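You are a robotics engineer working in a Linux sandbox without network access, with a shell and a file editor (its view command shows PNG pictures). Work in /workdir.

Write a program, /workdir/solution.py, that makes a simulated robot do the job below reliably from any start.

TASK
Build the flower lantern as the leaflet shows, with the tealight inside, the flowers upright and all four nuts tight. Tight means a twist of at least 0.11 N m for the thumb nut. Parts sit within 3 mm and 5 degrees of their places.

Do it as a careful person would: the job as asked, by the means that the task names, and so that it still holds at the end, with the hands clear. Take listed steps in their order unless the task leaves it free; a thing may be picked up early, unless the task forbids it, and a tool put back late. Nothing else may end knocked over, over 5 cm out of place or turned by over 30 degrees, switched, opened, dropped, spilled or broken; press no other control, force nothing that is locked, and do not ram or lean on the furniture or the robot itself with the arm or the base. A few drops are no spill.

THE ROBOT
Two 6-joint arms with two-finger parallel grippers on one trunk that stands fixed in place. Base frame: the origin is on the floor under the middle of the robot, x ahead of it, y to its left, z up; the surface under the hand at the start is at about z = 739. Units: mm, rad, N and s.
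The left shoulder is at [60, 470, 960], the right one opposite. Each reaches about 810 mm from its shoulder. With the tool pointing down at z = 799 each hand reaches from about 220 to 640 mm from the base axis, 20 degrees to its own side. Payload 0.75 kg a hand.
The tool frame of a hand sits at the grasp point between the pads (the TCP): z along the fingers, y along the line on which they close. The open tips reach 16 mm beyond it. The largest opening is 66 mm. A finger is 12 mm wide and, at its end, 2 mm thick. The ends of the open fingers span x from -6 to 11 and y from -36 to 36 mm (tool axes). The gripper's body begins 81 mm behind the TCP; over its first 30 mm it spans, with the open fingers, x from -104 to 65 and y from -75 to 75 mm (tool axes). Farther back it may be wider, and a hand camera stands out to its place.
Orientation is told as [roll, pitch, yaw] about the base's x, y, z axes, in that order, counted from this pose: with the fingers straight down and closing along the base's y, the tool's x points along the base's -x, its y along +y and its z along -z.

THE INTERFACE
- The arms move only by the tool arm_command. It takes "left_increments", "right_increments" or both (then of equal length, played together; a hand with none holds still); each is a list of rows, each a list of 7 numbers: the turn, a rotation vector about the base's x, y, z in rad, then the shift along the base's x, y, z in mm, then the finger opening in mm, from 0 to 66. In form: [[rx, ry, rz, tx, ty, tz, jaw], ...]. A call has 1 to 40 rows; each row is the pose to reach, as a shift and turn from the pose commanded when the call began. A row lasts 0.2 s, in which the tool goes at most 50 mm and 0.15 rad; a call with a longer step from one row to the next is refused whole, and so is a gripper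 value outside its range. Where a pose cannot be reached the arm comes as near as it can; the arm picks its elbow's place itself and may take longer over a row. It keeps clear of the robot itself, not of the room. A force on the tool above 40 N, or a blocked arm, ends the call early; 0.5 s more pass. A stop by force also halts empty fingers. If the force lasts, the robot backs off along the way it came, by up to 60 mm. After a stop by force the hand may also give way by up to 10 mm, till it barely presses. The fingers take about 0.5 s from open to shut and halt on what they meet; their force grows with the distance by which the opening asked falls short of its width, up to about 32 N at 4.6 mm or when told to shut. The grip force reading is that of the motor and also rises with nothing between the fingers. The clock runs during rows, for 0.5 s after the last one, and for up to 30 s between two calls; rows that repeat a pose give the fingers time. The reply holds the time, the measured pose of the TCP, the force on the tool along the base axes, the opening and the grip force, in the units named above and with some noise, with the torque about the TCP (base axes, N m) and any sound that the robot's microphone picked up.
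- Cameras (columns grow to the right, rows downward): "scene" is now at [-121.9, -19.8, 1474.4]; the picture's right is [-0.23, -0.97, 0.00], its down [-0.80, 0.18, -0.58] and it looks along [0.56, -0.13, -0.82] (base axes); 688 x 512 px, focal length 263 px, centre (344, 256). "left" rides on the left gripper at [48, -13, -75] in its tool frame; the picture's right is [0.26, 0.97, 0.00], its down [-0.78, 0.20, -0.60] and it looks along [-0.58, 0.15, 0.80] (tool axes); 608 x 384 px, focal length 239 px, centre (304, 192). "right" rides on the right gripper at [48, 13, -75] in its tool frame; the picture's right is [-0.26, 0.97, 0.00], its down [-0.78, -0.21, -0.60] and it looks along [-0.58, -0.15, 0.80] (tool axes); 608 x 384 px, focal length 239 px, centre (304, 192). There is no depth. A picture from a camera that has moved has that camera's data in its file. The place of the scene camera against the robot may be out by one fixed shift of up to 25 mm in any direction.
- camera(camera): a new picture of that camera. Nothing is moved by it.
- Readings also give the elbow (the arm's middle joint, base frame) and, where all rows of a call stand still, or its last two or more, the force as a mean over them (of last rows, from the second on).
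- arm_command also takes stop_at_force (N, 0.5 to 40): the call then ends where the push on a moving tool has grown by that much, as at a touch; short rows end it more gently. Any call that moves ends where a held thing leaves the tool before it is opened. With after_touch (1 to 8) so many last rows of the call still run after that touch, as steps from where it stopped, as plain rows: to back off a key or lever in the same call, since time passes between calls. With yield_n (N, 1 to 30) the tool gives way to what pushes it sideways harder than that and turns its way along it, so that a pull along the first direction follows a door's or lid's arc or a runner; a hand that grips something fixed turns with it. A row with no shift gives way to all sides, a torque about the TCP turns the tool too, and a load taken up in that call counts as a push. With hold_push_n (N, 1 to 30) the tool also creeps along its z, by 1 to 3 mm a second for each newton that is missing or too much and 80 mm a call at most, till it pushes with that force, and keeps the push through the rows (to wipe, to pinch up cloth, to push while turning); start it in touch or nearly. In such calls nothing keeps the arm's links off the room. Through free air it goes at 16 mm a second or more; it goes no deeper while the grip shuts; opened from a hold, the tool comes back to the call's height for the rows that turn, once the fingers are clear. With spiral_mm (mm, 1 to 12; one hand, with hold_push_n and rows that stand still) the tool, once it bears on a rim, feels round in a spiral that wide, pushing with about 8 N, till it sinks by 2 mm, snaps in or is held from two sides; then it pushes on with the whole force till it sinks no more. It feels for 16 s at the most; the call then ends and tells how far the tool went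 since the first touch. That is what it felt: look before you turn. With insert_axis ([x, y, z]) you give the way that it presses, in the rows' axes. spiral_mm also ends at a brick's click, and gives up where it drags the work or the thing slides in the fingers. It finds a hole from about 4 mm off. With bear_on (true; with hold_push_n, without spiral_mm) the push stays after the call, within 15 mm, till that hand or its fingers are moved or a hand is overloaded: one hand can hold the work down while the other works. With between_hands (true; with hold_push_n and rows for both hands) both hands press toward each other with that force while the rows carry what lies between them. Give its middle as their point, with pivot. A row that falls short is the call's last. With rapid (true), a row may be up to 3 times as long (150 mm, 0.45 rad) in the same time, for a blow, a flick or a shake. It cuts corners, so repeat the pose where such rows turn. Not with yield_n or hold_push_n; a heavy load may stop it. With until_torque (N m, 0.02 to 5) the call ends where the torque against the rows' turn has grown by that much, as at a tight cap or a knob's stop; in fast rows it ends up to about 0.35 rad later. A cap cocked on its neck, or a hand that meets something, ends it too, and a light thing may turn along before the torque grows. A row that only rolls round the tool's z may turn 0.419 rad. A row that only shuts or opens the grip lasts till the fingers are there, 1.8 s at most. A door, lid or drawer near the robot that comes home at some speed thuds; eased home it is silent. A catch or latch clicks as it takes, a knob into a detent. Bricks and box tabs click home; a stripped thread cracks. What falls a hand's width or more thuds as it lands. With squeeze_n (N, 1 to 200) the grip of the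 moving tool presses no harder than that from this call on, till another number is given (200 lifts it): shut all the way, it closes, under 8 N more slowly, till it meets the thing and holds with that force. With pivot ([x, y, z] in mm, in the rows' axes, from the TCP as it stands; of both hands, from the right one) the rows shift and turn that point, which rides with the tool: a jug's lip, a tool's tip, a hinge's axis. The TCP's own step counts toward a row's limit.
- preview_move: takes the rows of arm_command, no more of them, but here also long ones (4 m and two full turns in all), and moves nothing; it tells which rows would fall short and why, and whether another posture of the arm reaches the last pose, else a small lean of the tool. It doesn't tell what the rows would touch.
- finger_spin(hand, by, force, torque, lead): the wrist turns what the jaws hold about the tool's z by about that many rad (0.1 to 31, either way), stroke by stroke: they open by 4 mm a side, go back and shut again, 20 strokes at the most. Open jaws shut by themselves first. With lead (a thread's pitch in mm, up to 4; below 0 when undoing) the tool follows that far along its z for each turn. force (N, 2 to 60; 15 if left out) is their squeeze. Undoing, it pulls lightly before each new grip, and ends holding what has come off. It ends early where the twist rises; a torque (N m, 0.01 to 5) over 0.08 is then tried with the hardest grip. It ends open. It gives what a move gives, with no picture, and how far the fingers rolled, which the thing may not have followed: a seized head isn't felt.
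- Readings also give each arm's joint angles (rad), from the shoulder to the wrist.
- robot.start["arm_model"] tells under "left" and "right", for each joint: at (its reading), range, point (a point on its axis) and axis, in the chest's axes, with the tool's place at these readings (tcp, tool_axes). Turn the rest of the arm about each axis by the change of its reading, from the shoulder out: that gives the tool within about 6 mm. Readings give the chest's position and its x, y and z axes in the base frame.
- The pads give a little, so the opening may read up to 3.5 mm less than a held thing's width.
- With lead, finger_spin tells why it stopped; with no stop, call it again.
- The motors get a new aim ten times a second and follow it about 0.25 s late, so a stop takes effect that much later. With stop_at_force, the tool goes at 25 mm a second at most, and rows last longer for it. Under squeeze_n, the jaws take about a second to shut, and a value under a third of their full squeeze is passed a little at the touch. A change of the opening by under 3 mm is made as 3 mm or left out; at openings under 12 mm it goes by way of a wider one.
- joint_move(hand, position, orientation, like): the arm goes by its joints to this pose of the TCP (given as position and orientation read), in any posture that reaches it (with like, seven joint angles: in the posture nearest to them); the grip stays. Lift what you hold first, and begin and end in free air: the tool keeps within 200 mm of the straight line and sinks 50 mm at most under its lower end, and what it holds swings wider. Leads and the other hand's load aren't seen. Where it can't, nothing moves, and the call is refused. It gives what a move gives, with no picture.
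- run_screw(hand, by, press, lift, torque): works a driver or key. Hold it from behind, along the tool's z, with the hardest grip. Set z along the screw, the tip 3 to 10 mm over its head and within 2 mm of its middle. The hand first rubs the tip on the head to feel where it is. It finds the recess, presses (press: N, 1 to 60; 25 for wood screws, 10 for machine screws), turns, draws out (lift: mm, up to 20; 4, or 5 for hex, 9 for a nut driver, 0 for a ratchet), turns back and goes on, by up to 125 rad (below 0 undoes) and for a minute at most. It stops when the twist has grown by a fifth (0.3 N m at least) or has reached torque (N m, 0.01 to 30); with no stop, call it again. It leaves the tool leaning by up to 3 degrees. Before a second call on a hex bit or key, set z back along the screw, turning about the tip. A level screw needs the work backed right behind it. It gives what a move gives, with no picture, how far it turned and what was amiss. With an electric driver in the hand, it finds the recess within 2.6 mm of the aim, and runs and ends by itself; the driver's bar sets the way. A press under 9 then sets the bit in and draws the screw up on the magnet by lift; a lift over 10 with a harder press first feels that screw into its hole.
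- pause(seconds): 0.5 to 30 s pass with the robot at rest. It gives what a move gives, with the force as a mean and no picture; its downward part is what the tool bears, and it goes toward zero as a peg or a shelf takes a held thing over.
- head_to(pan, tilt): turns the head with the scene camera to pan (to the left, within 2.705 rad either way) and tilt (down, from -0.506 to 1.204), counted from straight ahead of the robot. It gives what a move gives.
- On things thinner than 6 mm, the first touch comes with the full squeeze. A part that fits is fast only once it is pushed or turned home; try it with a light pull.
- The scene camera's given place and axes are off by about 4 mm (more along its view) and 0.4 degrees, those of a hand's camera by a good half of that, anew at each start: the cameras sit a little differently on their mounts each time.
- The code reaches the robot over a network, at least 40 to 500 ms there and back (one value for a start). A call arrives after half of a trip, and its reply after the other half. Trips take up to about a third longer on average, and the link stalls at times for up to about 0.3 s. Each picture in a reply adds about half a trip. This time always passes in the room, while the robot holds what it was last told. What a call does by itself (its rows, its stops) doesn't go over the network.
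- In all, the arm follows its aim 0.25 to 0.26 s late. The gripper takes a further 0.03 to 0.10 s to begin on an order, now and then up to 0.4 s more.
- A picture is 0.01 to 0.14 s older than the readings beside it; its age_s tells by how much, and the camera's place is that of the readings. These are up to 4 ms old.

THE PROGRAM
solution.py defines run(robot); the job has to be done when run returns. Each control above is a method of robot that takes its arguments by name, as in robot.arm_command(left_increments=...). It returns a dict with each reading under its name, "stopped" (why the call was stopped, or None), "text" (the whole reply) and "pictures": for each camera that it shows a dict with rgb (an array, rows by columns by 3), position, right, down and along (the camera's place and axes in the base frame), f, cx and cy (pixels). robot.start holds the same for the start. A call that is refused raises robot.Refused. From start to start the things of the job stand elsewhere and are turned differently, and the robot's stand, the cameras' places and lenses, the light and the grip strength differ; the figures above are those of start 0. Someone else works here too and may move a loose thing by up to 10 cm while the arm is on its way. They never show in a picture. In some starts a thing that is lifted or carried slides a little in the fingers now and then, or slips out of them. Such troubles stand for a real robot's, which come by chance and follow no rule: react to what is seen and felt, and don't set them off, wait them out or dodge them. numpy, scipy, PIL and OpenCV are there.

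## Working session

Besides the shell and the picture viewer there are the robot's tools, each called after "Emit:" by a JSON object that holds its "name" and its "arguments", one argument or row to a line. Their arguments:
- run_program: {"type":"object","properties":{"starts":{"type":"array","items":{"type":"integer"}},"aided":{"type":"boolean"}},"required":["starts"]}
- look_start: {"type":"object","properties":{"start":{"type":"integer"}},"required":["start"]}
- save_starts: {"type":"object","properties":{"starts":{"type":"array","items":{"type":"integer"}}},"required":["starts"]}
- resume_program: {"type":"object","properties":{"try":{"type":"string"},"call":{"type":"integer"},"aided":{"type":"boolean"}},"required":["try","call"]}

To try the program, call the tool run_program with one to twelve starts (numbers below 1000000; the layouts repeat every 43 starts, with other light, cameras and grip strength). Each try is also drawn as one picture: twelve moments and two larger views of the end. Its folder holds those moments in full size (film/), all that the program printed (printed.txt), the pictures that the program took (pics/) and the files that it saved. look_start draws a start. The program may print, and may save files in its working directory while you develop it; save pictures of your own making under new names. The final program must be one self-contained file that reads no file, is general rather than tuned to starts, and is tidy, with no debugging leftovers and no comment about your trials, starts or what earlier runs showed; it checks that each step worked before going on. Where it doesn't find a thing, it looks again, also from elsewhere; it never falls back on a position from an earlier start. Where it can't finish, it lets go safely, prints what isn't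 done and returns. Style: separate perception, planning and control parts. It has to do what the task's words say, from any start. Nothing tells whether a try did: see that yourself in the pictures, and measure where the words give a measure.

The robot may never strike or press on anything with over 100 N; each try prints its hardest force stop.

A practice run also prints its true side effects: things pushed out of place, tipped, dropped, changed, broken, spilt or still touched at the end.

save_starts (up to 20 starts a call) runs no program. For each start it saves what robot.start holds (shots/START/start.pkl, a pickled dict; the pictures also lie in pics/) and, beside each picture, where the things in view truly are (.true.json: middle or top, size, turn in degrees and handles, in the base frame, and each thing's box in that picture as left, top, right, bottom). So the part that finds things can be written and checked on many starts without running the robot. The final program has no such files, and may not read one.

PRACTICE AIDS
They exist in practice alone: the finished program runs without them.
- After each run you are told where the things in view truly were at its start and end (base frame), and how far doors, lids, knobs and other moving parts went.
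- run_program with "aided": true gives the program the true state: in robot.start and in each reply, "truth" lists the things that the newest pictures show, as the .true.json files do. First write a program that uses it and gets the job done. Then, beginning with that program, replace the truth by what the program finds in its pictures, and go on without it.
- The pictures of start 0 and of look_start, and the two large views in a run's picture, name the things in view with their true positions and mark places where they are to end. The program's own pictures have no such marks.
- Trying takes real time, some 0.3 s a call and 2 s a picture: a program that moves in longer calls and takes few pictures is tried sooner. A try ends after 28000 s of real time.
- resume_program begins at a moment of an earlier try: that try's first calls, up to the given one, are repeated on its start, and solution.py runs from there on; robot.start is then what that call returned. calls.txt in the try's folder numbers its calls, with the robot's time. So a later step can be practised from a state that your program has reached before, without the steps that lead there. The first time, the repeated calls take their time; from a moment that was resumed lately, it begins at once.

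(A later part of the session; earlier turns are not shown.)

Emit:
{"name": "run_program", "arguments": {
  "starts": [61,64,69,73,120,130,139,238,164,90,92,101],
  "aided": true
}}

```text
start 61: the program ran to its end; ended at 1362 s after 845 calls; force stops 0; side effects: none; picture: runs/039_start61/film.png
truly, at the start (base frame, mm): lantern base middle [475.0, 30.0, 810.0], turned -90.0 degrees; battery tealight middle [568.0, 189.0, 769.0], turned 95.0 degrees; lantern roof middle [347.0, 211.0, 771.0], turned -113.0 degrees; grooved post middle [525.0, 305.0, 796.0], turned -90.0 degrees; flower pane middle [495.0, -90.0, 793.0], turned 0.0 degrees; grooved post middle [525.0, 233.0, 796.0], turned -90.0 degrees; flower pane middle [495.0, -146.0, 793.0], turned 0.0 degrees; grooved post middle [450.0, 305.0, 796.0], turned -90.0 degrees; flower pane middle [495.0, -202.0, 793.0], turned 0.0 degrees; grooved post middle [450.0, 233.0, 796.0], turned -90.0 degrees; flower pane middle [495.0, -258.0, 793.0], turned 0.0 degrees; thumb nut middle [388.0, -86.0, 756.0], turned 41.0 degrees; thumb nut middle [279.0, -271.0, 756.0], turned 44.0 degrees; thumb nut middle [444.0, -173.0, 756.0], turned 177.0 degrees; thumb nut middle [405.0, -273.0, 756.0], turned 176.0 degrees; lantern making board middle [425.0, 30.0, 752.0], turned -90.0 degrees
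truly, at the end (base frame, mm): lantern base middle [349.0, -50.0, 809.0], turned -52.0 degrees; lantern roof middle [349.0, -50.0, 877.0], turned -141.0 degrees; grooved post middle [343.0, -107.0, 810.0], turned -142.0 degrees; flower pane middle [325.0, -19.0, 812.0], turned 39.0 degrees; grooved post middle [293.0, -44.0, 810.0], turned -142.0 degrees; flower pane middle [319.0, -76.0, 812.0], turned 128.0 degrees; grooved post middle [356.0, 6.0, 810.0], turned -143.0 degrees; thumb nut middle [293.0, -44.0, 867.0], turned -85.0 degrees; thumb nut middle [405.0, -57.0, 868.0], turned -101.0 degrees; thumb nut middle [342.0, -107.0, 868.0], turned 64.0 degrees; thumb nut middle [356.0, 6.0, 868.0], turned 50.0 degrees; large blue mat middle [355.0, -460.0, 740.0], turned 174.0 degrees; bag of wadding middle [424.0, -699.0, 775.0]; grey parts tray middle [110.0, -620.0, 645.0], turned 180.0 degrees
The lantern is built.
calls 845 sim 1362 real 3109 cpu 80

start 64: the program ran to its end; ended at 1403 s after 806 calls; force stops 0; side effects: none; picture: runs/039_start64/film.png
truly, at the start (base frame, mm): lantern base middle [425.0, -20.0, 810.0], turned -90.0 degrees; battery tealight middle [377.0, -171.0, 769.0], turned 89.0 degrees; lantern roof middle [304.0, 191.0, 771.0], turned 70.0 degrees; grooved post middle [475.0, 255.0, 796.0], turned -90.0 degrees; flower pane middle [445.0, -140.0, 793.0], turned 0.0 degrees; grooved post middle [475.0, 183.0, 796.0], turned -90.0 degrees; flower pane middle [445.0, -196.0, 793.0], turned 0.0 degrees; grooved post middle [400.0, 255.0, 796.0], turned -90.0 degrees; flower pane middle [445.0, -252.0, 793.0], turned 0.0 degrees; grooved post middle [400.0, 183.0, 796.0], turned -90.0 degrees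; flower pane middle [445.0, -308.0, 793.0], turned 0.0 degrees; thumb nut middle [260.0, -81.0, 756.0], turned -100.0 degrees; thumb nut middle [271.0, -29.0, 756.0], turned -114.0 degrees; thumb nut middle [254.0, -234.0, 756.0], turned -100.0 degrees; thumb nut middle [332.0, -316.0, 756.0], turned -80.0 degrees; lantern making board middle [375.0, -20.0, 752.0], turned -90.0 degrees
truly, at the end (base frame, mm): lantern base middle [307.0, -39.0, 809.0], turned -131.0 degrees; lantern roof middle [307.0, -39.0, 877.0], turned 49.0 degrees; grooved post middle [304.0, 18.0, 810.0], turned -131.0 degrees; flower pane middle [277.0, -13.0, 812.0], turned 49.0 degrees; grooved post middle [251.0, -43.0, 810.0], turned -131.0 degrees; flower pane middle [282.0, -69.0, 812.0], turned 139.0 degrees; grooved post middle [312.0, -95.0, 810.0], turned -41.0 degrees; thumb nut middle [303.0, 17.0, 868.0], turned 145.0 degrees; thumb nut middle [311.0, -96.0, 868.0], turned 44.0 degrees; thumb nut middle [251.0, -43.0, 868.0], turned 54.0 degrees; thumb nut middle [364.0, -35.0, 868.0], turned 85.0 degrees; large blue mat middle [305.0, -510.0, 740.0], turned 174.0 degrees; bag of wadding middle [374.0, -749.0, 775.0]; large blue mat middle [580.0, -413.0, 740.0], turned 177.0 degrees
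The lantern is built.
calls 806 sim 1403 real 3356 cpu 82

start 69: the program ran to its end; ended at 1052 s after 813 calls; force stops 0; side effects: none; picture: runs/039_start69/film.png
truly, at the start (base frame, mm): lantern base middle [475.0, 30.0, 810.0], turned -90.0 degrees; battery tealight middle [330.0, 9.0, 768.0], turned -120.0 degrees; lantern roof middle [353.0, 200.0, 771.0], turned -90.0 degrees; grooved post middle [525.0, 305.0, 796.0], turned -90.0 degrees; flower pane middle [495.0, -90.0, 793.0], turned 0.0 degrees; grooved post middle [525.0, 233.0, 796.0], turned -90.0 degrees; flower pane middle [495.0, -146.0, 793.0], turned 0.0 degrees; grooved post middle [450.0, 305.0, 796.0], turned -90.0 degrees; flower pane middle [495.0, -202.0, 793.0], turned 0.0 degrees; grooved post middle [450.0, 233.0, 796.0], turned -90.0 degrees; flower pane middle [495.0, -258.0, 793.0], turned 0.0 degrees; thumb nut middle [290.0, -256.0, 756.0], turned -63.0 degrees; thumb nut middle [452.0, -300.0, 750.0], turned -147.0 degrees; thumb nut middle [302.0, -209.0, 756.0], turned 127.0 degrees; lantern making board middle [425.0, 30.0, 752.0], turned -90.0 degrees; grey silicone mat middle [529.0, 47.0, 741.0], turned 180.0 degrees
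truly, at the end (base frame, mm): lantern base middle [340.0, -71.0, 809.0], turned -101.0 degrees; lantern roof middle [339.0, -70.0, 877.0], turned 169.0 degrees; grooved post middle [293.0, -103.0, 810.0], turned 169.0 degrees; flower pane middle [300.0, -63.0, 812.0], turned 79.0 degrees; grooved post middle [372.0, -118.0, 810.0], turned 80.0 degrees; flower pane middle [332.0, -110.0, 812.0], turned -11.0 degrees; grooved post middle [308.0, -24.0, 810.0], turned 169.0 degrees; thumb nut middle [386.0, -39.0, 868.0], turned 88.0 degrees; thumb nut middle [293.0, -103.0, 867.0], turned 145.0 degrees; thumb nut middle [308.0, -24.0, 868.0], turned -135.0 degrees; thumb nut middle [371.0, -118.0, 868.0], turned -44.0 degrees; large blue mat middle [355.0, -460.0, 740.0], turned 174.0 degrees; bag of wadding middle [424.0, -699.0, 775.0]; grey parts tray middle [110.0, -620.0, 645.0], turned 180.0 degrees
The lantern is built.
calls 813 sim 1052 real 2581 cpu 79

start 73: the program ran to its end; ended at 1125 s after 847 calls; force stops 0; side effects: none; picture: runs/039_start73/film.png
truly, at the start (base frame, mm): lantern base middle [469.0, -30.0, 810.0], turned -97.0 degrees; battery tealight middle [333.0, -80.0, 768.0], turned 141.0 degrees; lantern roof middle [358.0, 199.0, 771.0], turned 147.0 degrees; grooved post middle [575.0, 255.0, 796.0], turned -90.0 degrees; flower pane middle [545.0, -140.0, 793.0], turned 0.0 degrees; grooved post middle [575.0, 183.0, 796.0], turned -90.0 degrees; flower pane middle [545.0, -196.0, 793.0], turned 0.0 degrees; grooved post middle [500.0, 255.0, 796.0], turned -90.0 degrees; flower pane middle [545.0, -252.0, 793.0], turned 0.0 degrees; grooved post middle [500.0, 183.0, 796.0], turned -90.0 degrees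; flower pane middle [545.0, -308.0, 793.0], turned 0.0 degrees; thumb nut middle [603.0, -157.0, 757.0], turned 105.0 degrees; thumb nut middle [316.0, -144.0, 750.0], turned -97.0 degrees; thumb nut middle [404.0, -259.0, 756.0], turned 57.0 degrees; thumb nut middle [447.0, -219.0, 756.0], turned -145.0 degrees; lantern making board middle [475.0, -20.0, 752.0], turned -90.0 degrees
truly, at the end (base frame, mm): lantern base middle [371.0, -82.0, 809.0], turned -117.0 degrees; lantern roof middle [371.0, -83.0, 877.0], turned 63.0 degrees; grooved post middle [389.0, -135.0, 810.0], turned -117.0 degrees; flower pane middle [335.0, -63.0, 812.0], turned 63.0 degrees; grooved post middle [354.0, -28.0, 810.0], turned -118.0 degrees; flower pane middle [353.0, -117.0, 812.0], turned -26.0 degrees; grooved post middle [317.0, -100.0, 809.0], turned 153.0 degrees; thumb nut middle [317.0, -99.0, 867.0], turned 114.0 degrees; thumb nut middle [388.0, -135.0, 868.0], turned 80.0 degrees; thumb nut middle [353.0, -28.0, 868.0], turned -46.0 degrees; thumb nut middle [425.0, -64.0, 868.0], turned 31.0 degrees; large blue mat middle [405.0, -510.0, 740.0], turned 174.0 degrees; bag of wadding middle [474.0, -749.0, 775.0]; grey parts tray middle [160.0, -670.0, 645.0], turned 180.0 degrees
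The lantern is built.
calls 847 sim 1124 real 2833 cpu 89

start 120: the program ran to its end; ended at 1340 s after 927 calls; force stops 0; side effects: none; picture: runs/039_start120/film.png
truly, at the start (base frame, mm): lantern base middle [525.0, -20.0, 810.0], turned -90.0 degrees; battery tealight middle [621.0, 146.0, 769.0], turned -79.0 degrees; lantern roof middle [390.0, 43.0, 771.0], turned -2.0 degrees; grooved post middle [575.0, 255.0, 796.0], turned -90.0 degrees; flower pane middle [545.0, -140.0, 793.0], turned 0.0 degrees; grooved post middle [575.0, 183.0, 796.0], turned -90.0 degrees; flower pane middle [545.0, -196.0, 793.0], turned 0.0 degrees; grooved post middle [500.0, 255.0, 796.0], turned -90.0 degrees; flower pane middle [545.0, -252.0, 793.0], turned 0.0 degrees; grooved post middle [500.0, 183.0, 796.0], turned -90.0 degrees; flower pane middle [545.0, -308.0, 793.0], turned 0.0 degrees; thumb nut middle [353.0, 193.0, 756.0], turned 162.0 degrees; thumb nut middle [500.0, 102.0, 756.0], turned 49.0 degrees; thumb nut middle [470.0, -331.0, 756.0], turned 9.0 degrees; thumb nut middle [414.0, -318.0, 756.0], turned -57.0 degrees; bag of wadding middle [474.0, -749.0, 775.0]
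truly, at the end (base frame, mm): lantern base middle [394.0, -156.0, 809.0], turned -104.0 degrees; lantern roof middle [395.0, -156.0, 877.0], turned 76.0 degrees; grooved post middle [423.0, -205.0, 810.0], turned -104.0 degrees; flower pane middle [355.0, -146.0, 812.0], turned 76.0 degrees; grooved post middle [346.0, -185.0, 810.0], turned 166.0 degrees; flower pane middle [385.0, -195.0, 812.0], turned -14.0 degrees; grooved post middle [442.0, -127.0, 810.0], turned -104.0 degrees; grooved post middle [365.0, -108.0, 810.0], turned -103.0 degrees; flower pane middle [404.0, -117.0, 812.0], turned -14.0 degrees; thumb nut middle [345.0, -186.0, 867.0], turned -139.0 degrees; thumb nut middle [364.0, -108.0, 868.0], turned 126.0 degrees; thumb nut middle [423.0, -205.0, 868.0], turned -142.0 degrees; thumb nut middle [442.0, -127.0, 868.0], turned 152.0 degrees; large blue mat middle [405.0, -510.0, 740.0], turned 174.0 degrees; bag of wadding middle [474.0, -749.0, 775.0]; grey parts tray middle [160.0, -670.0, 645.0], turned 180.0 degrees
The lantern is built.
calls 927 sim 1340 real 3235 cpu 98

start 130: the program ran to its end; ended at 1367 s after 912 calls; force stops 0; side effects: none; picture: runs/039_start130/film.png
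truly, at the start (base frame, mm): lantern base middle [424.0, 1.0, 809.0], turned -133.0 degrees; battery tealight middle [635.0, 153.0, 766.0], turned -50.0 degrees; lantern roof middle [401.0, 273.0, 771.0], turned 151.0 degrees; grooved post middle [575.0, 255.0, 796.0], turned -90.0 degrees; flower pane middle [545.0, -140.0, 793.0], turned 0.0 degrees; grooved post middle [575.0, 183.0, 796.0], turned -90.0 degrees; flower pane middle [545.0, -196.0, 793.0], turned 0.0 degrees; grooved post middle [500.0, 255.0, 796.0], turned -90.0 degrees; flower pane middle [545.0, -252.0, 793.0], turned 0.0 degrees; grooved post middle [500.0, 183.0, 796.0], turned -90.0 degrees; flower pane middle [545.0, -308.0, 793.0], turned 0.0 degrees; thumb nut middle [353.0, 161.0, 756.0], turned -117.0 degrees; thumb nut middle [541.0, 123.0, 756.0], turned -85.0 degrees; thumb nut middle [440.0, -226.0, 756.0], turned 60.0 degrees; thumb nut middle [467.0, -296.0, 756.0], turned -21.0 degrees; lantern making board middle [475.0, -20.0, 752.0], turned -90.0 degrees
truly, at the end (base frame, mm): lantern base middle [398.0, -116.0, 809.0], turned -151.0 degrees; lantern roof middle [397.0, -116.0, 877.0], turned 30.0 degrees; grooved post middle [382.0, -171.0, 810.0], turned -151.0 degrees; flower pane middle [417.0, -151.0, 812.0], turned 29.0 degrees; flower pane middle [378.0, -81.0, 812.0], turned 29.0 degrees; grooved post middle [343.0, -101.0, 810.0], turned -151.0 degrees; flower pane middle [363.0, -136.0, 812.0], turned 119.0 degrees; grooved post middle [413.0, -62.0, 810.0], turned -151.0 degrees; thumb nut middle [343.0, -101.0, 867.0], turned 60.0 degrees; thumb nut middle [382.0, -171.0, 868.0], turned 23.0 degrees; thumb nut middle [452.0, -132.0, 868.0], turned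 -22.0 degrees; thumb nut middle [413.0, -62.0, 868.0], turned 154.0 degrees; large blue mat middle [405.0, -510.0, 740.0], turned 174.0 degrees; bag of wadding middle [474.0, -749.0, 775.0]; grey parts tray middle [160.0, -670.0, 645.0], turned 180.0 degrees
The lantern is built.
calls 912 sim 1367 real 3186 cpu 89

start 139: the program ran to its end; ended at 1690 s after 1238 calls; force stops 0; side effects: none; picture: runs/039_start139/film.png
truly, at the start (base frame, mm): lantern base middle [510.0, 63.0, 810.0], turned 89.0 degrees; battery tealight middle [342.0, 77.0, 768.0], turned 84.0 degrees; lantern roof middle [382.0, 294.0, 771.0], turned 12.0 degrees; grooved post middle [575.0, 355.0, 796.0], turned -90.0 degrees; flower pane middle [545.0, -40.0, 793.0], turned 0.0 degrees; grooved post middle [575.0, 283.0, 796.0], turned -90.0 degrees; flower pane middle [545.0, -96.0, 793.0], turned 0.0 degrees; grooved post middle [500.0, 355.0, 796.0], turned -90.0 degrees; flower pane middle [545.0, -152.0, 793.0], turned 0.0 degrees; grooved post middle [500.0, 283.0, 796.0], turned -90.0 degrees; flower pane middle [545.0, -208.0, 793.0], turned 0.0 degrees; thumb nut middle [316.0, 147.0, 750.0], turned 103.0 degrees; thumb nut middle [367.0, 17.0, 756.0], turned -121.0 degrees; thumb nut middle [462.0, -145.0, 756.0], turned 31.0 degrees; thumb nut middle [346.0, -189.0, 756.0], turned 113.0 degrees; bag of wadding middle [474.0, -649.0, 775.0]
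truly, at the end (base frame, mm): lantern base middle [293.0, 33.0, 804.0], turned 104.0 degrees; lantern roof middle [280.0, 34.0, 871.0], turned 104.0 degrees; flower pane middle [253.0, 23.0, 800.0], turned 104.0 degrees; grooved post middle [264.0, -16.0, 799.0], turned -76.0 degrees; grooved post middle [244.0, 62.0, 795.0], turned -76.0 degrees; thumb nut middle [316.0, 147.0, 750.0], turned 108.0 degrees; thumb nut middle [329.0, 5.0, 871.0], turned -144.0 degrees; thumb nut middle [523.0, -8.0, 756.0], turned -180.0 degrees; thumb nut middle [310.0, 82.0, 867.0], turned 146.0 degrees; large blue mat middle [405.0, -410.0, 740.0], turned 174.0 degrees; bag of wadding middle [474.0, -649.0, 775.0]; grey parts tray middle [160.0, -570.0, 645.0], turned 180.0 degrees; foam sheet pack middle [155.0, -680.0, 688.0], turned 180.0 degrees
Trouble: a pose is out of the right arm's reach.
Trouble: the nut isn't seen between the fingers.
Trouble: the grip missed the nut.
Trouble: the lantern is not where it was.
Trouble: the grip missed the base.
Trouble: the grip missed the base.
Not done: 1 x nut not built in.
calls 1238 sim 1690 real 3560 cpu 149

start 238: the program ran to its end; ended at 1593 s after 1189 calls; force stops 1, the hardest at 43 N; side effects: none; picture: runs/039_start238/film.png
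truly, at the start (base frame, mm): lantern base middle [425.0, -20.0, 810.0], turned -90.0 degrees; battery tealight middle [540.0, -110.0, 765.0], turned -177.0 degrees; lantern roof middle [305.0, 281.0, 771.0], turned 19.0 degrees; grooved post middle [475.0, 255.0, 796.0], turned -90.0 degrees; flower pane middle [445.0, -140.0, 793.0], turned 0.0 degrees; grooved post middle [475.0, 183.0, 796.0], turned -90.0 degrees; flower pane middle [445.0, -196.0, 793.0], turned 0.0 degrees; grooved post middle [400.0, 255.0, 796.0], turned -90.0 degrees; flower pane middle [445.0, -252.0, 793.0], turned 0.0 degrees; grooved post middle [400.0, 183.0, 796.0], turned -90.0 degrees; flower pane middle [445.0, -308.0, 793.0], turned 0.0 degrees; thumb nut middle [217.0, -113.0, 750.0], turned 86.0 degrees; thumb nut middle [380.0, -118.0, 756.0], turned 48.0 degrees; thumb nut middle [538.0, -252.0, 751.0], turned -89.0 degrees; thumb nut middle [538.0, -297.0, 751.0], turned -84.0 degrees; lantern making board middle [375.0, -20.0, 752.0], turned -90.0 degrees
truly, at the end (base frame, mm): lantern base middle [298.0, 19.0, 809.0], turned -79.0 degrees; lantern roof middle [297.0, 18.0, 877.0], turned 12.0 degrees; flower pane middle [258.0, 11.0, 812.0], turned 101.0 degrees; grooved post middle [266.0, -28.0, 810.0], turned -168.0 degrees; grooved post middle [250.0, 50.0, 810.0], turned -170.0 degrees; thumb nut middle [329.0, 66.0, 868.0], turned 164.0 degrees; thumb nut middle [344.0, -13.0, 868.0], turned -129.0 degrees; thumb nut middle [250.0, 50.0, 868.0], turned -136.0 degrees; thumb nut middle [266.0, -28.0, 868.0], turned 134.0 degrees; large blue mat middle [305.0, -510.0, 740.0], turned 174.0 degrees; bag of wadding middle [374.0, -749.0, 775.0]; large blue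 mat middle [580.0, -413.0, 740.0], turned 177.0 degrees
Trouble: the right arm was stopped: stopped in row 5 (right hand): the held thing left the tool; the commanded pose is now the measured one.
Trouble: the right arm was stopped: stopped in row 32 (right hand): the held thing left the tool; the commanded pose is now the measured one.
Trouble: the nut isn't seen between the fingers.
Trouble: the nut is not where it was.
The lantern is built.
calls 1189 sim 1592 real 3170 cpu 144

start 164: the program ran to its end; ended at 1382 s after 878 calls; force stops 0; side effects: none; picture: runs/039_start164/film.png
truly, at the start (base frame, mm): lantern base middle [478.0, 129.0, 810.0], turned -106.0 degrees; battery tealight middle [585.0, -48.0, 766.0], turned 75.0 degrees; lantern roof middle [304.0, 78.0, 771.0], turned -172.0 degrees; grooved post middle [525.0, 305.0, 796.0], turned -90.0 degrees; flower pane middle [495.0, -90.0, 793.0], turned 0.0 degrees; grooved post middle [525.0, 233.0, 796.0], turned -90.0 degrees; flower pane middle [495.0, -146.0, 793.0], turned 0.0 degrees; grooved post middle [450.0, 305.0, 796.0], turned -90.0 degrees; flower pane middle [495.0, -202.0, 793.0], turned 0.0 degrees; grooved post middle [450.0, 233.0, 796.0], turned -90.0 degrees; flower pane middle [495.0, -258.0, 793.0], turned 0.0 degrees; thumb nut middle [455.0, -60.0, 756.0], turned -18.0 degrees; thumb nut middle [399.0, -124.0, 756.0], turned -111.0 degrees; thumb nut middle [379.0, -203.0, 756.0], turned 149.0 degrees; thumb nut middle [325.0, -217.0, 756.0], turned 9.0 degrees; lantern making board middle [425.0, 30.0, 752.0], turned -90.0 degrees
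truly, at the end (base frame, mm): lantern base middle [344.0, -15.0, 809.0], turned -100.0 degrees; lantern roof middle [344.0, -16.0, 877.0], turned 169.0 degrees; grooved post middle [391.0, 17.0, 810.0], turned 170.0 degrees; flower pane middle [305.0, -8.0, 812.0], turned 80.0 degrees; grooved post middle [377.0, -62.0, 810.0], turned 169.0 degrees; grooved post middle [311.0, 31.0, 810.0], turned 171.0 degrees; grooved post middle [297.0, -47.0, 810.0], turned 169.0 degrees; flower pane middle [384.0, -22.0, 812.0], turned 80.0 degrees; thumb nut middle [390.0, 17.0, 868.0], turned 50.0 degrees; thumb nut middle [297.0, -48.0, 868.0], turned 90.0 degrees; thumb nut middle [376.0, -62.0, 868.0], turned -2.0 degrees; thumb nut middle [311.0, 31.0, 868.0], turned -165.0 degrees; large blue mat middle [355.0, -460.0, 740.0], turned 174.0 degrees; bag of wadding middle [424.0, -699.0, 775.0]; grey parts tray middle [110.0, -620.0, 645.0], turned 180.0 degrees
The lantern is built.
calls 878 sim 1381 real 3205 cpu 109

start 90: the program ran to its end; ended at 1480 s after 1107 calls; force stops 0; side effects: none; picture: runs/039_start90/film.png
truly, at the start (base frame, mm): lantern base middle [565.0, -43.0, 810.0], turned -90.0 degrees; battery tealight middle [428.0, -152.0, 768.0], turned 170.0 degrees; lantern roof middle [404.0, 41.0, 771.0], turned 169.0 degrees; grooved post middle [625.0, 255.0, 796.0], turned -90.0 degrees; flower pane middle [595.0, -140.0, 793.0], turned 0.0 degrees; grooved post middle [625.0, 183.0, 796.0], turned -90.0 degrees; flower pane middle [595.0, -196.0, 793.0], turned 0.0 degrees; grooved post middle [550.0, 255.0, 796.0], turned -90.0 degrees; flower pane middle [595.0, -252.0, 793.0], turned 0.0 degrees; grooved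 post middle [550.0, 183.0, 796.0], turned -90.0 degrees; flower pane middle [595.0, -308.0, 793.0], turned 0.0 degrees; thumb nut middle [385.0, -257.0, 756.0], turned 7.0 degrees; thumb nut middle [521.0, -183.0, 756.0], turned 65.0 degrees; thumb nut middle [460.0, -289.0, 756.0], turned -116.0 degrees; thumb nut middle [396.0, -321.0, 756.0], turned 150.0 degrees; lantern making board middle [525.0, -20.0, 752.0], turned -90.0 degrees
truly, at the end (base frame, mm): lantern base middle [421.0, -121.0, 809.0], turned -144.0 degrees; lantern roof middle [422.0, -121.0, 877.0], turned 125.0 degrees; flower pane middle [398.0, -89.0, 812.0], turned 36.0 degrees; grooved post middle [431.0, -65.0, 810.0], turned -145.0 degrees; grooved post middle [412.0, -176.0, 810.0], turned -145.0 degrees; flower pane middle [388.0, -144.0, 812.0], turned -54.0 degrees; grooved post middle [365.0, -112.0, 809.0], turned -144.0 degrees; thumb nut middle [365.0, -111.0, 867.0], turned -165.0 degrees; thumb nut middle [412.0, -176.0, 868.0], turned -51.0 degrees; thumb nut middle [477.0, -130.0, 868.0], turned 41.0 degrees; thumb nut middle [430.0, -65.0, 868.0], turned 22.0 degrees; large blue mat middle [455.0, -510.0, 740.0], turned 174.0 degrees; grey parts tray middle [210.0, -670.0, 645.0], turned 180.0 degrees
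Trouble: the nut has tipped between the fingers.
The lantern is built.
calls 1107 sim 1479 real 3727 cpu 106

start 92: the program ran to its end; ended at 1352 s after 883 calls; force stops 0; side effects: none; picture: runs/039_start92/film.png
truly, at the start (base frame, mm): lantern base middle [525.0, 80.0, 810.0], turned -90.0 degrees; battery tealight middle [446.0, 413.0, 764.0], turned 38.0 degrees; lantern roof middle [374.0, 100.0, 771.0], turned -61.0 degrees; grooved post middle [575.0, 355.0, 796.0], turned -90.0 degrees; flower pane middle [545.0, -40.0, 793.0], turned 0.0 degrees; grooved post middle [575.0, 283.0, 796.0], turned -90.0 degrees; flower pane middle [545.0, -96.0, 793.0], turned 0.0 degrees; grooved post middle [500.0, 355.0, 796.0], turned -90.0 degrees; flower pane middle [545.0, -152.0, 793.0], turned 0.0 degrees; grooved post middle [500.0, 283.0, 796.0], turned -90.0 degrees; flower pane middle [545.0, -208.0, 793.0], turned 0.0 degrees; thumb nut middle [452.0, -32.0, 756.0], turned 90.0 degrees; thumb nut middle [419.0, -101.0, 756.0], turned 175.0 degrees; thumb nut middle [394.0, -206.0, 756.0], turned -110.0 degrees; thumb nut middle [460.0, -226.0, 756.0], turned -160.0 degrees; lantern making board middle [475.0, 80.0, 752.0], turned -90.0 degrees
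truly, at the end (base frame, mm): lantern base middle [392.0, -18.0, 809.0], turned -76.0 degrees; lantern roof middle [393.0, -18.0, 877.0], turned -76.0 degrees; grooved post middle [440.0, -47.0, 810.0], turned -166.0 degrees; grooved post middle [363.0, -66.0, 810.0], turned -166.0 degrees; flower pane middle [354.0, -27.0, 812.0], turned 104.0 degrees; grooved post middle [421.0, 31.0, 810.0], turned -167.0 degrees; grooved post middle [344.0, 12.0, 810.0], turned -166.0 degrees; flower pane middle [431.0, -8.0, 812.0], turned 104.0 degrees; thumb nut middle [421.0, 31.0, 868.0], turned -82.0 degrees; thumb nut middle [343.0, 11.0, 867.0], turned 43.0 degrees; thumb nut middle [441.0, -47.0, 868.0], turned 116.0 degrees; thumb nut middle [363.0, -66.0, 868.0], turned 46.0 degrees; large blue mat middle [405.0, -410.0, 740.0], turned 174.0 degrees; bag of wadding middle [474.0, -649.0, 775.0]; grey parts tray middle [160.0, -570.0, 645.0], turned 180.0 degrees; foam sheet pack middle [155.0, -680.0, 688.0], turned 180.0 degrees
The lantern is built.
calls 883 sim 1352 real 3128 cpu 94

start 101: the program ran to its end; ended at 1081 s after 822 calls; force stops 0; side effects: none; picture: runs/039_start101/film.png
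truly, at the start (base frame, mm): lantern base middle [425.0, -70.0, 810.0], turned -90.0 degrees; battery tealight middle [506.0, 79.0, 769.0], turned -147.0 degrees; lantern roof middle [273.0, -29.0, 771.0], turned -131.0 degrees; grooved post middle [475.0, 205.0, 796.0], turned -90.0 degrees; flower pane middle [445.0, -190.0, 793.0], turned 0.0 degrees; grooved post middle [475.0, 133.0, 796.0], turned -90.0 degrees; flower pane middle [445.0, -246.0, 793.0], turned 0.0 degrees; grooved post middle [400.0, 205.0, 796.0], turned -90.0 degrees; flower pane middle [445.0, -302.0, 793.0], turned 0.0 degrees; grooved post middle [400.0, 133.0, 796.0], turned -90.0 degrees; flower pane middle [445.0, -358.0, 793.0], turned 0.0 degrees; thumb nut middle [420.0, -409.0, 748.0], turned -155.0 degrees; thumb nut middle [239.0, -244.0, 756.0], turned 103.0 degrees; thumb nut middle [252.0, -346.0, 756.0], turned -75.0 degrees; lantern making board middle [375.0, -70.0, 752.0], turned -90.0 degrees; grey silicone mat middle [478.0, -53.0, 741.0], turned 180.0 degrees
truly, at the end (base frame, mm): lantern base middle [320.0, -27.0, 809.0], turned -90.0 degrees; lantern roof middle [320.0, -28.0, 877.0], turned -90.0 degrees; flower pane middle [280.0, -27.0, 812.0], turned 90.0 degrees; grooved post middle [280.0, -68.0, 810.0], turned 180.0 degrees; grooved post middle [280.0, 13.0, 810.0], turned 179.0 degrees; thumb nut middle [280.0, 13.0, 868.0], turned -83.0 degrees; thumb nut middle [360.0, 13.0, 868.0], turned -143.0 degrees; thumb nut middle [360.0, -67.0, 868.0], turned 111.0 degrees; thumb nut middle [280.0, -67.0, 868.0], turned 85.0 degrees; large blue mat middle [305.0, -560.0, 740.0], turned 174.0 degrees; large blue mat middle [580.0, -463.0, 740.0], turned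 177.0 degrees; bag of wadding middle [374.0, -799.0, 775.0]
The lantern is built.
calls 822 sim 1081 real 2642 cpu 78
```

```bash
cd /workdir; grep -n "SHIFT\|BUILD nut\|DRAG\|TROUBLE" runs/039_start139/log.txt | cut -c1-190 | tail -22
```

```text
23:  62   82 DRAG (507.7 59.2 752.4 yaw -1.4 tilt 0.2) [-40.  80.   0.] 5 of 5 left [-40.  40.  65.] 10
190: 237  308 SHIFT nut (343.1 -190.8 750.0 yaw 0.1 tilt 3.8) -> (350.6 -282.0 742.1 yaw -0.4 tilt 0.0) right -5 5.6
205: 255  340 SHIFT nut (459.4 -147.6 750.5 yaw -0.0 tilt 1.8) -> (530.6 -283.1 742.1 yaw -0.4 tilt 0.0) right 0 6.4
220: 272  366 SHIFT nut (364.6 13.7 752.3 yaw 0.0 tilt 0.8) -> (395.6 -282.3 742.1 yaw -0.4 tilt 0.0) right -10 7.8
235: 290  397 DRAG (470.1 134.0 751.8 yaw -9.7 tilt 0.3) [ -80. -220.    0.] 12 of 12 left [-40.  40.  85.] 20
400: 454  618 BUILD nut (350.0 -282.8 741.1 yaw 29.9 tilt 0.1) seat 0 right 0
527: 638  855 TROUBLE <run_path>.Trouble: a pose is out of the right arm's reach ['work', 'step', 'step', 'build', 'screw_on', 'screw_down', 'let_go', 'line', 'follow', 'postures']
542: 697  937 DRAG (421.8 -58.0 751.5 yaw -31.4 tilt 0.6) [-20.  40.   0.] 3 of 3 right [  0.   0. 128.] 10
553: 712  963 BUILD nut (393.1 -281.5 740.3 yaw 0.0 tilt 1.0) seat 3 right 0
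588: 763 1033 TROUBLE <run_path>.Trouble: the nut isn't seen between the fingers ['work', 'step', 'step', 'build', 'screw_on', 'feel_held']
637: 882 1200 BUILD nut (529.7 -282.9 742.3 yaw 0.0 tilt 2.5) seat 2 right 0
740:1009 1346 TROUBLE <run_path>.Trouble: the grip missed the nut ['work', 'step', 'step', 'build', 'screw_on', 'screw_down', 'regrip', 'shut_on']
775:1097 1471 TROUBLE <run_path>.Trouble: the lantern is not where it was ['work', 'step', 'step', 'retighten', 'screw_down', 'locate_lantern']
787:1156 1552 DRAG (289.8 28.1 751.2 yaw -69.6 tilt 0.9) [100.   0.   0.] 6 of 6 left [  0.   0. 128.] 5
792:1162 1572 TROUBLE <run_path>.Trouble: the grip missed the base ['work', 'step', 'step', 'move_lantern', 'drag', 'grasp', 'shut_on']
804:1222 1654 DRAG (287.8 25.3 749.3 yaw -72.5 tilt 1.1) [100.   0.   0.] 6 of 6 left [  0.   0. 128.] 5
809:1228 1678 TROUBLE <run_path>.Trouble: the grip missed the base ['work', 'step', 'step', 'move_lantern', 'drag', 'grasp', 'shut_on']
```

View /workdir/runs/039_start139/film.png

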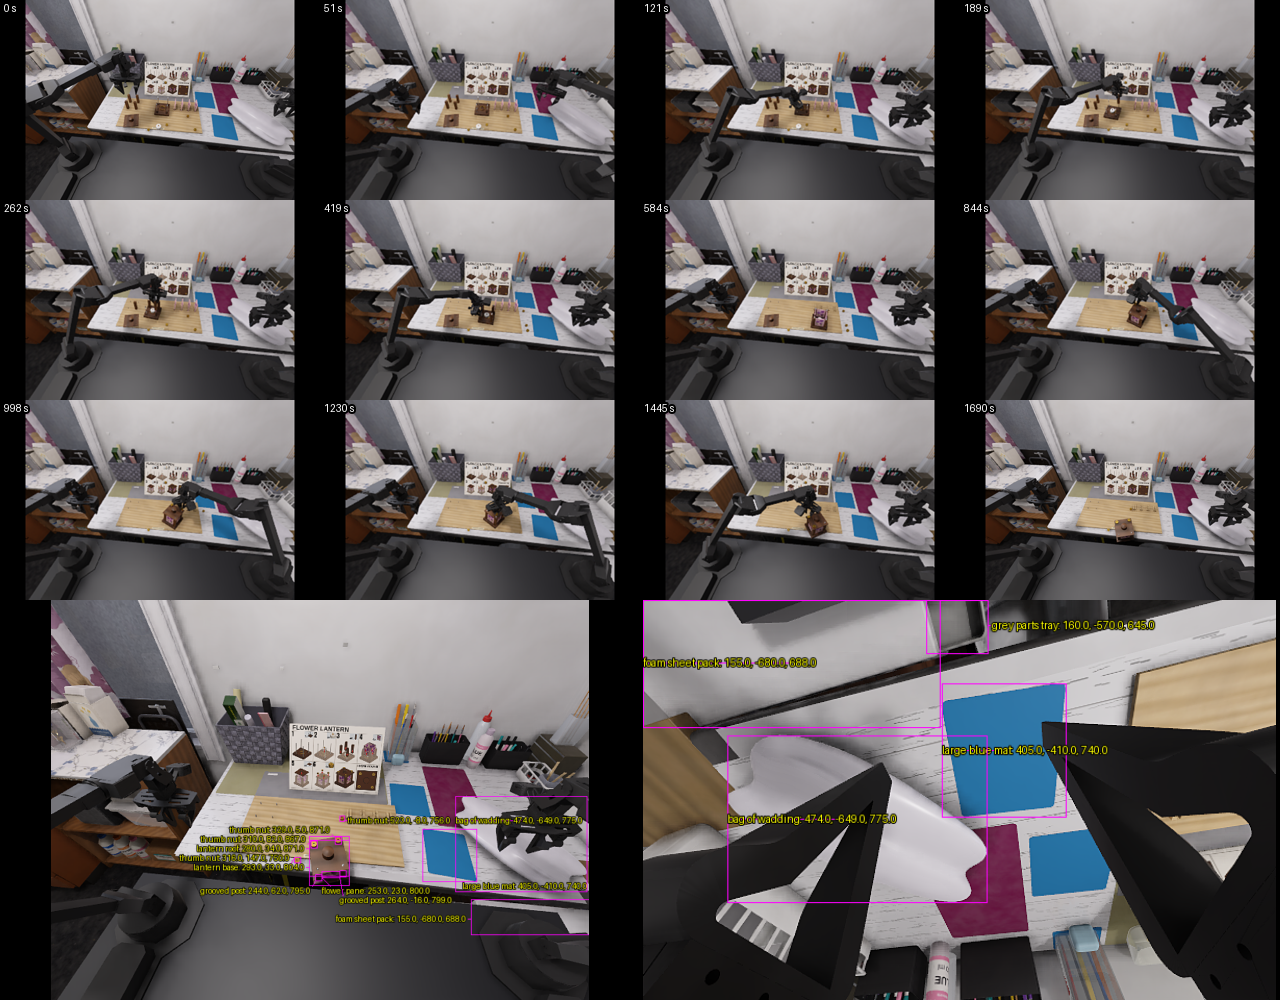

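```bash
cd /workdir; sed -n '412,530p' runs/039_start139/log.txt | grep -v "step q6\|more q6" | grep "nut gap\|true\|turned\|settled\|height\|on rod\|TROUBLE\|lifted" | cut -c1-135 | head -60
```

```text
 466  639         true [400.0, -76.0, 809.0] 84.0 0 mine-true [-0.9 -2.6  2.3]
 470  647         true [400.0, -76.0, 809.0] 84.0 0 mine-true [-0.8 -2.6  3.6]
 472  649         true [444.0, -40.0, 885.0] -133.0 0 mine-true [-0.9 -3.2  0.4]
 475  653    on rod -2.7 [ 9.  11.3  1.6]
 478  657         true [447.0, -40.0, 878.0] -82.0 1 mine-true [-0.6 -2.5  0.8]
 478  657    height 8.8
 484  671         true [400.0, -76.0, 809.0] 84.0 0 mine-true [-0.4 -2.7  2.2]
 486  672         true [446.0, -40.0, 884.0] -133.0 0 mine-true [-0.4 -2.6  1. ]
 489  676    on rod -0.6 [8.6 8.4 2.8]
 492  680         true [446.0, -40.0, 875.0] -82.0 1 mine-true [-1.  -2.1  0.7]
 492  680    height 7.1
 498  694         true [400.0, -76.0, 809.0] 84.0 0 mine-true [-0.4 -2.2  2.8]
 500  696         true [446.0, -38.0, 889.0] -133.0 0 mine-true [-0.5 -3.2  0.4]
 506  701    on rod -1.4 [ 9.9 10.4  1.3]
 509  706         true [446.0, -40.0, 875.0] -80.0 4 mine-true [ 0.  -1.8  2.4]
 509  706    height 8.1
 515  720         true [407.0, -74.0, 809.0] 83.0 0 mine-true [-1.  -2.6  2.4]
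 517  722         true [449.0, -39.0, 887.0] -132.0 1 mine-true [ 0.7 -2.4  2.2]
 524  728         true [451.0, -37.0, 888.0] -132.0 3 mine-true [-0.5 -2.7  0.3]
 531  734         true [450.0, -41.0, 878.0] -132.0 2 mine-true [-0.3 -2.1  0.9]
 535  738    on rod -0.7 [10.5 12.  -0.3]
 538  743         true [457.0, -40.0, 874.0] -82.0 1 mine-true [-0.6 -2.9  0.1]
 538  743    height 5.2
 542  747    nut gap 3.58 [ 8.  -1.3 -1.6] 0.79 [ 1.35  2.07 20.3 ]
 542  747         true [459.0, -41.0, 872.0] -82.0 0 mine-true [-0.8 -2.2  0.3]
 546  751    settled [ 2.1 -1.3 -2.3 -9.4  8.9 -0. ] [ -0.6  -0.   -2.9 -17.7   7.9   1.8]
 548  755    turned 10.76696852725414 0.02693237013679657 [-10.4 -10.3  -6.1] False
 553  760    nut gap 2.51 [ 5.   1.9 -0.5] 0.79 [ 4.03  0.22 27.43]
 553  760         true [464.0, -39.0, 872.0] -37.0 0 mine-true [-0.8 -2.3 -0.8]
 556  764    settled [  4.    1.7  -9.4 -24.6  11.7   0. ] [-0.6 -0.6 -1.1 -4.3  1.2  2.4]
 558  768    turned 16.14329872625355 0.03426223777722326 [6.4 6.4 9.6] False
 561  771    lifted 2.9 880.4293528551366
 564  774    nut gap 2.37 [ 1.  -0.4  0.5] 0.80 [ 0.5   0.97 19.22]
 564  774         true [465.0, -39.0, 871.0] 10.0 0 mine-true [-0.8 -2.8  0.1]
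 566  779    turned 21.534609841944885 0.034258046968501946 [ 7.4  7.1 10.1] False
 569  782    lifted 2.9 884.0328124801746
 572  786    nut gap 1.33 [ 0.2  0.3 -0.4] 0.76 [-0.12  1.28 19.56]
 572  786         true [465.0, -39.0, 870.0] 53.0 0 mine-true [-0.6 -2.4  0. ]
 574  790    turned 26.916566245142114 0.045254170252352253 [ 5.8  6.5 10.2] False
 577  793    lifted 1.2 884.6206251488786
 580  797    nut gap 0.26 [ 0.5  0.8 -0.5] 0.78 [-0.32  0.83 20.62]
 580  797         true [466.0, -38.0, 870.0] 99.0 0 mine-true [-1.2 -2.6 -1. ]
 582  802    turned 32.30851856074841 0.07273033418548189 [-5.  -7.7  0.8] False
 587  807    nut gap -0.86 [ 1.8  1.1 -0.5] 0.75 [ 0.82  1.72 25.34]
 587  807         true [467.0, -37.0, 869.0] 143.0 0 mine-true [-0.3 -2.6 -1.2]
 591  810    settled [ 1.6 -1.2 -4.  -4.1  9.8 -0. ] [ -0.4   0.5  -1.6 -14.4  -0.4   0.9]
 608  828    turned 37.73726328795428 0.02159990086178337 [-4.3 -6.4 -3.7] False
 611  831    lifted 2.7 879.071191639297
 614  835    nut gap -1.04 [ 3.7 -0.   0.4] 0.92 [ 2.43  1.36 17.29]
 614  835         true [471.0, -37.0, 868.0] -176.0 0 mine-true [-0.7 -2.6 -0.3]
 618  838    settled [  2.7  -0.2   4.2 -20.1  -7.9   0. ] [  0.6  -0.5  -0.3 -17.6  11.2  -1.8]
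 636  853    turned 39.14891676516107 0.22047034005055022 [9.5 4.9 5.5] True
 638  855 TROUBLE <run_path>.Trouble: a pose is out of the right arm's reach ['work', 'step', 'step', 'build', 'screw_on', 'screw_down'
```

```bash
cd /workdir; sed -n '575,592p;655,778p' runs/039_start139/log.txt | grep -v "step q6\|more q6\|   nut 0\|width" | cut -c1-135 | head -90
```

```text
 747 1007    on rod -2.9 [ 0.1 -1.3 14.3]
 750 1011    held [-1.7  0.2 -3.2 -0.2 -0.  -0.2] 0.76 159
 750 1011         true [432.0, -80.0, 872.0] -130.0 2 mine-true [-0.5 -0.5  3.3]
 750 1011    height 8.0
 756 1025    lantern (413.6 -29.5 751.1 yaw -27.5 tilt 0.3) [ 0.3 -3.  -0.1 -0.1 -1.6 71.3] 0.74 1370
 756 1025         true [414.0, -27.0, 809.0] 63.0 0 mine-true [-0.4 -2.8  1.6]
 756 1025    tip [-0.  -0.1 -2.2] 0.71 64 [-2.68 -0.35] [0.85 0.39]
 758 1026    held [-1.3 -0.3  1.6 -0.4  2.3 -0.1] 0.74 165
 758 1026         true [431.0, -82.0, 883.0] -177.0 0 mine-true [-0.3 -2.3  1.2]
 759 1028    above [-0.4 -0.1  0.2  2.7  0.5  2.4] [-7.7 -6.9 -1.5] [-4.07  0.1  15.28]
 760 1029    on rod -2.0 [ 0.3  0.1 13.9]
 763 1033    held [-1.7  0.2 -3.  -0.6  1.2 -0.4] 0.79 156
 763 1033         true [438.0, -83.0, 873.0] -129.0 3 mine-true [-1.  -1.   1.8]
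 763 1033 TROUBLE <run_path>.Trouble: the nut isn't seen between the fingers ['work', 'step', 'step', 'build', 'screw_on', 'feel_held']
 823 1116    lantern (418.1 -33.2 752.5 yaw -28.1 tilt 0.2) [  4.5  -3.6   1.4  -0.7   1.5 -10.9] 0.87 9833
 904 1234    above [-0.2  0.2  0.8 -2.5 10.7  2.9] [ 5.9  9.6 -0.7] [-1.53  0.08 18.16]
 905 1236    on rod 0.1 [-5.2 -5.1  7.5]
 908 1240    held [-0.4 -0.1  0.7  0.2  1.8  0. ] 0.78 165
 908 1240         true [376.0, -44.0, 875.0] -119.0 1 mine-true [-1.4 -3.1 -1. ]
 908 1240    height 7.1
 914 1254    lantern (423.2 -36.1 749.9 yaw -37.4 tilt 0.3) [-1.3 -0.3 -0.1 -0.2 -0.4  0.5] 0.79 698
 914 1254         true [424.0, -34.0, 809.0] 52.0 0 mine-true [-0.5 -2.2  0.4]
 914 1254    tip [1.3 0.7 0.9] 0.50 63 [-2.32 -0.3 ] [0.85 0.52]
 916 1256    held [ 0.4  0.1 -0.8 -0.   0.6 -0. ] 0.75 162
 916 1256         true [370.0, -40.0, 886.0] -169.0 1 mine-true [-0.6 -2.1  0.1]
 917 1257    above [ 0.4 -0.2 -0.2 -2.6  0.4 -4.1] [1.6 1.8 2.1] [-1.6   0.06 18.05]
 918 1259    on rod -0.2 [ 0.5  0.5 11.3]
 921 1263    held [ 0.3 -0.2  0.1  0.   0.   0.1] 0.58 168
 921 1263         true [372.0, -45.0, 869.0] -119.0 11 mine-true [-1.  -1.8 -1.4]
 921 1263    height 0.8
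 923 1266    lifted 0.1 883.8528726079882
 926 1269    nut gap 0.14 [ 1.9 -5.3 -0.7] 0.70 [-2.33  2.67 23.98]
 926 1269         true [372.0, -46.0, 868.0] -119.0 0 mine-true [-1.2 -2.3 -1. ]
 930 1273    settled [-0.7 -3.5 -3.6  1.1  4.1  0. ] [ 1.1 -0.4  0.9  3.1 -8.3 -1. ]
 932 1282       STOP stopped in row 14 (right hand): the torque grew by the amount asked; the commanded pose is now the measured one
 937 1286    turned 9.936818314146734 0.06938293695555102 [-1.2  0.5  0.4] False
 942 1290    nut gap -1.17 [ 3.6 -0.5 -0.7] 0.64 [-2.98 -8.64 22.41]
 942 1290         true [388.0, -57.0, 868.0] 85.0 0 mine-true [-13.6   8.2  -2.3]
 946 1294    settled [-6.5  6.3 -0.8  0.1  5.4 -0. ] [ 1.8 -1.9 -0.1 -6.   7.8 -1. ]
 969 1313    turned 11.480504280677321 0.03846471927007322 [6.7 3.7 5.1] False
 974 1317    nut gap -1.07 [-1.  -2.4  0.7] 0.44 [-2.55 -3.2  23.5 ]
 974 1317         true [385.0, -53.0, 868.0] 18.0 0 mine-true [-11.6   1.8  -2.2]
 975 1318    settled [-3.6  1.5 -2.   3.8 19.6 -0. ] [-0.8 -0.6 -0.8 -6.3  8.5 -3.4]
 999 1338    turned 13.170415259227774 0.05406432547386799 [ 2.1 -2.3  5.5] False
1004 1342    nut gap -3.64 [ 4.2 -6.5 -2. ] 0.44 [-2.04  0.08 22.15]
1004 1342         true [391.0, -52.0, 869.0] -87.0 5 mine-true [-13.4  -5.7  -5.8]
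1008 1345    settled [-1.6 -1.   2.   0.8 12.7  0. ] [-1.3  1.  -0.8  2.7 -3.1  2.3]
1009 1346 TROUBLE <run_path>.Trouble: the grip missed the nut ['work', 'step', 'step', 'build', 'screw_on', 'screw_down', 'regrip', 'sh
1069 1431    lantern (435.1 -47.8 749.8 yaw -39.1 tilt 0.1) [  1.9   2.2  -0.1  -1.   -5.  -29.1] 0.09 8963
1069 1431    lantern (340.7 -48.5 751.0 yaw -62.0 tilt 0.3) [ -92.5    1.5    1.1    0.    -8.5 -429.3] 0.68 8720
1069 1431    at seat nut 1 [-0.2 -1.1  1.8  1.5  5.4  0. ] 0.62 855
1071 1445    lantern (339.2 -49.8 751.0 yaw -62.1 tilt 0.3) [-1.5 -1.3 -0.  -1.2 11.1 -0.9] 0.63 1844
1071 1445         true [343.0, -46.0, 809.0] -151.0 0 mine-true [-3.5 -3.9  1.5]
1081 1455    nut gap 3.23 [-0.2 -0.5  1.4] 0.74 [ 1.59  1.06 22.  ]
1081 1455         true [358.0, 8.0, 868.0] -40.0 0 mine-true [-1.8 -4.4  2.9]
1082 1456    settled [-1.  -1.7 -4.   5.4 -6.6 -0. ] [ -0.6  -0.3  -1.1   8.9   0.7 -10.7]
1084 1460       STOP stopped in row 7 (left hand): the torque grew by the amount asked; the commanded pose is now the measured one
1093 1467    turned None 0.23248379519215454 [ 0.1 -1.8  0.9] True
1097 1471    lantern (337.6 -46.9 751.0 yaw -62.2 tilt 0.0) [-1.4  3.5 -0.  -0.8 -4.8 -3.3] 0.12 1443
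1097 1471    lantern (331.5 -49.0 751.6 yaw -69.0 tilt 0.0) [  -7.5    1.4    0.6   -1.5   -4.9 -121.4] 0.10 1501
1097 1471    lantern (344.1 -52.9 750.9 yaw -53.0 tilt 0.1) [  5.1  -2.5  -0.1  -1.3  -6.9 157.5] 0.12 1499
1097 1471    lantern (326.8 -45.0 751.0 yaw -75.2 tilt 0.0) [ -12.2    5.3    0.1   -1.8   -5.2 -229.7] 0.09 1442
1097 1471    lantern (355.1 -52.6 750.6 yaw -46.3 tilt 0.1) [ 16.1  -2.2  -0.4   0.2  -6.8 275.8] 0.12 1579
1097 1471    lantern (318.2 -40.7 749.9 yaw -86.3 tilt 0.1) [ -20.7    9.7   -1.    -3.4   -5.8 -423. ] 0.11 1422
1097 1471    lantern (360.4 -55.4 750.6 yaw -40.2 tilt 0.1) [ 21.5  -5.   -0.4   1.7  -5.  381. ] 0.12 1616
1097 1471    lantern (315.5 -39.0 750.6 yaw -90.4 tilt 0.0) [ -23.4   11.4   -0.4   -2.4   -5.3 -494.3] 0.10 1334
1097 1471    lantern (364.6 -50.5 751.1 yaw -34.0 tilt 0.0) [ 25.7  -0.1   0.1   0.4  -5.2 489.9] 0.13 1621
1097 1471    lantern (310.3 -32.3 751.7 yaw -97.0 tilt 0.1) [ -28.7   18.1    0.8   -3.3   -5.3 -610.2] 0.13 1091
1097 1471    lantern (367.0 -48.1 751.3 yaw -25.4 tilt 0.1) [ 28.1   2.3   0.3   3.3  -4.8 639.4] 0.13 1652
1097 1471    lantern (306.3 -30.2 750.9 yaw -100.4 tilt 0.1) [ -32.7   20.2   -0.    -1.5   -5.8 -668.7] 0.11 946
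1097 1471    lantern (378.7 -48.9 750.2 yaw -20.6 tilt 0.0) [ 39.8   1.5  -0.8   1.5  -4.9 724.4] 0.10 1683
1097 1471         true [298.0, 32.0, 805.0] 108.0 10 mine-true [ 39.6 -78.9   5.5]
1097 1471 TROUBLE <run_path>.Trouble: the lantern is not where it was ['work', 'step', 'step', 'retighten', 'screw_down', 'locate_lante
1156 1552    lantern (338.2 -50.3 751.7 yaw -61.6 tilt 0.1) [-0.7  0.1  0.7 -1.1 -4.6  8.1] 0.13 9568
1156 1552    lantern (289.8 28.1 751.2 yaw -69.6 tilt 0.9) [ -49.2   78.5    0.2   -4.8  -20.1 -132.1] 0.46 8684
1156 1552    lantern (290.1 27.9 752.8 yaw 21.3 tilt 0.6) [ -48.9   78.2    1.8   -1.   -14.5 1454.1] 0.43 8749
```

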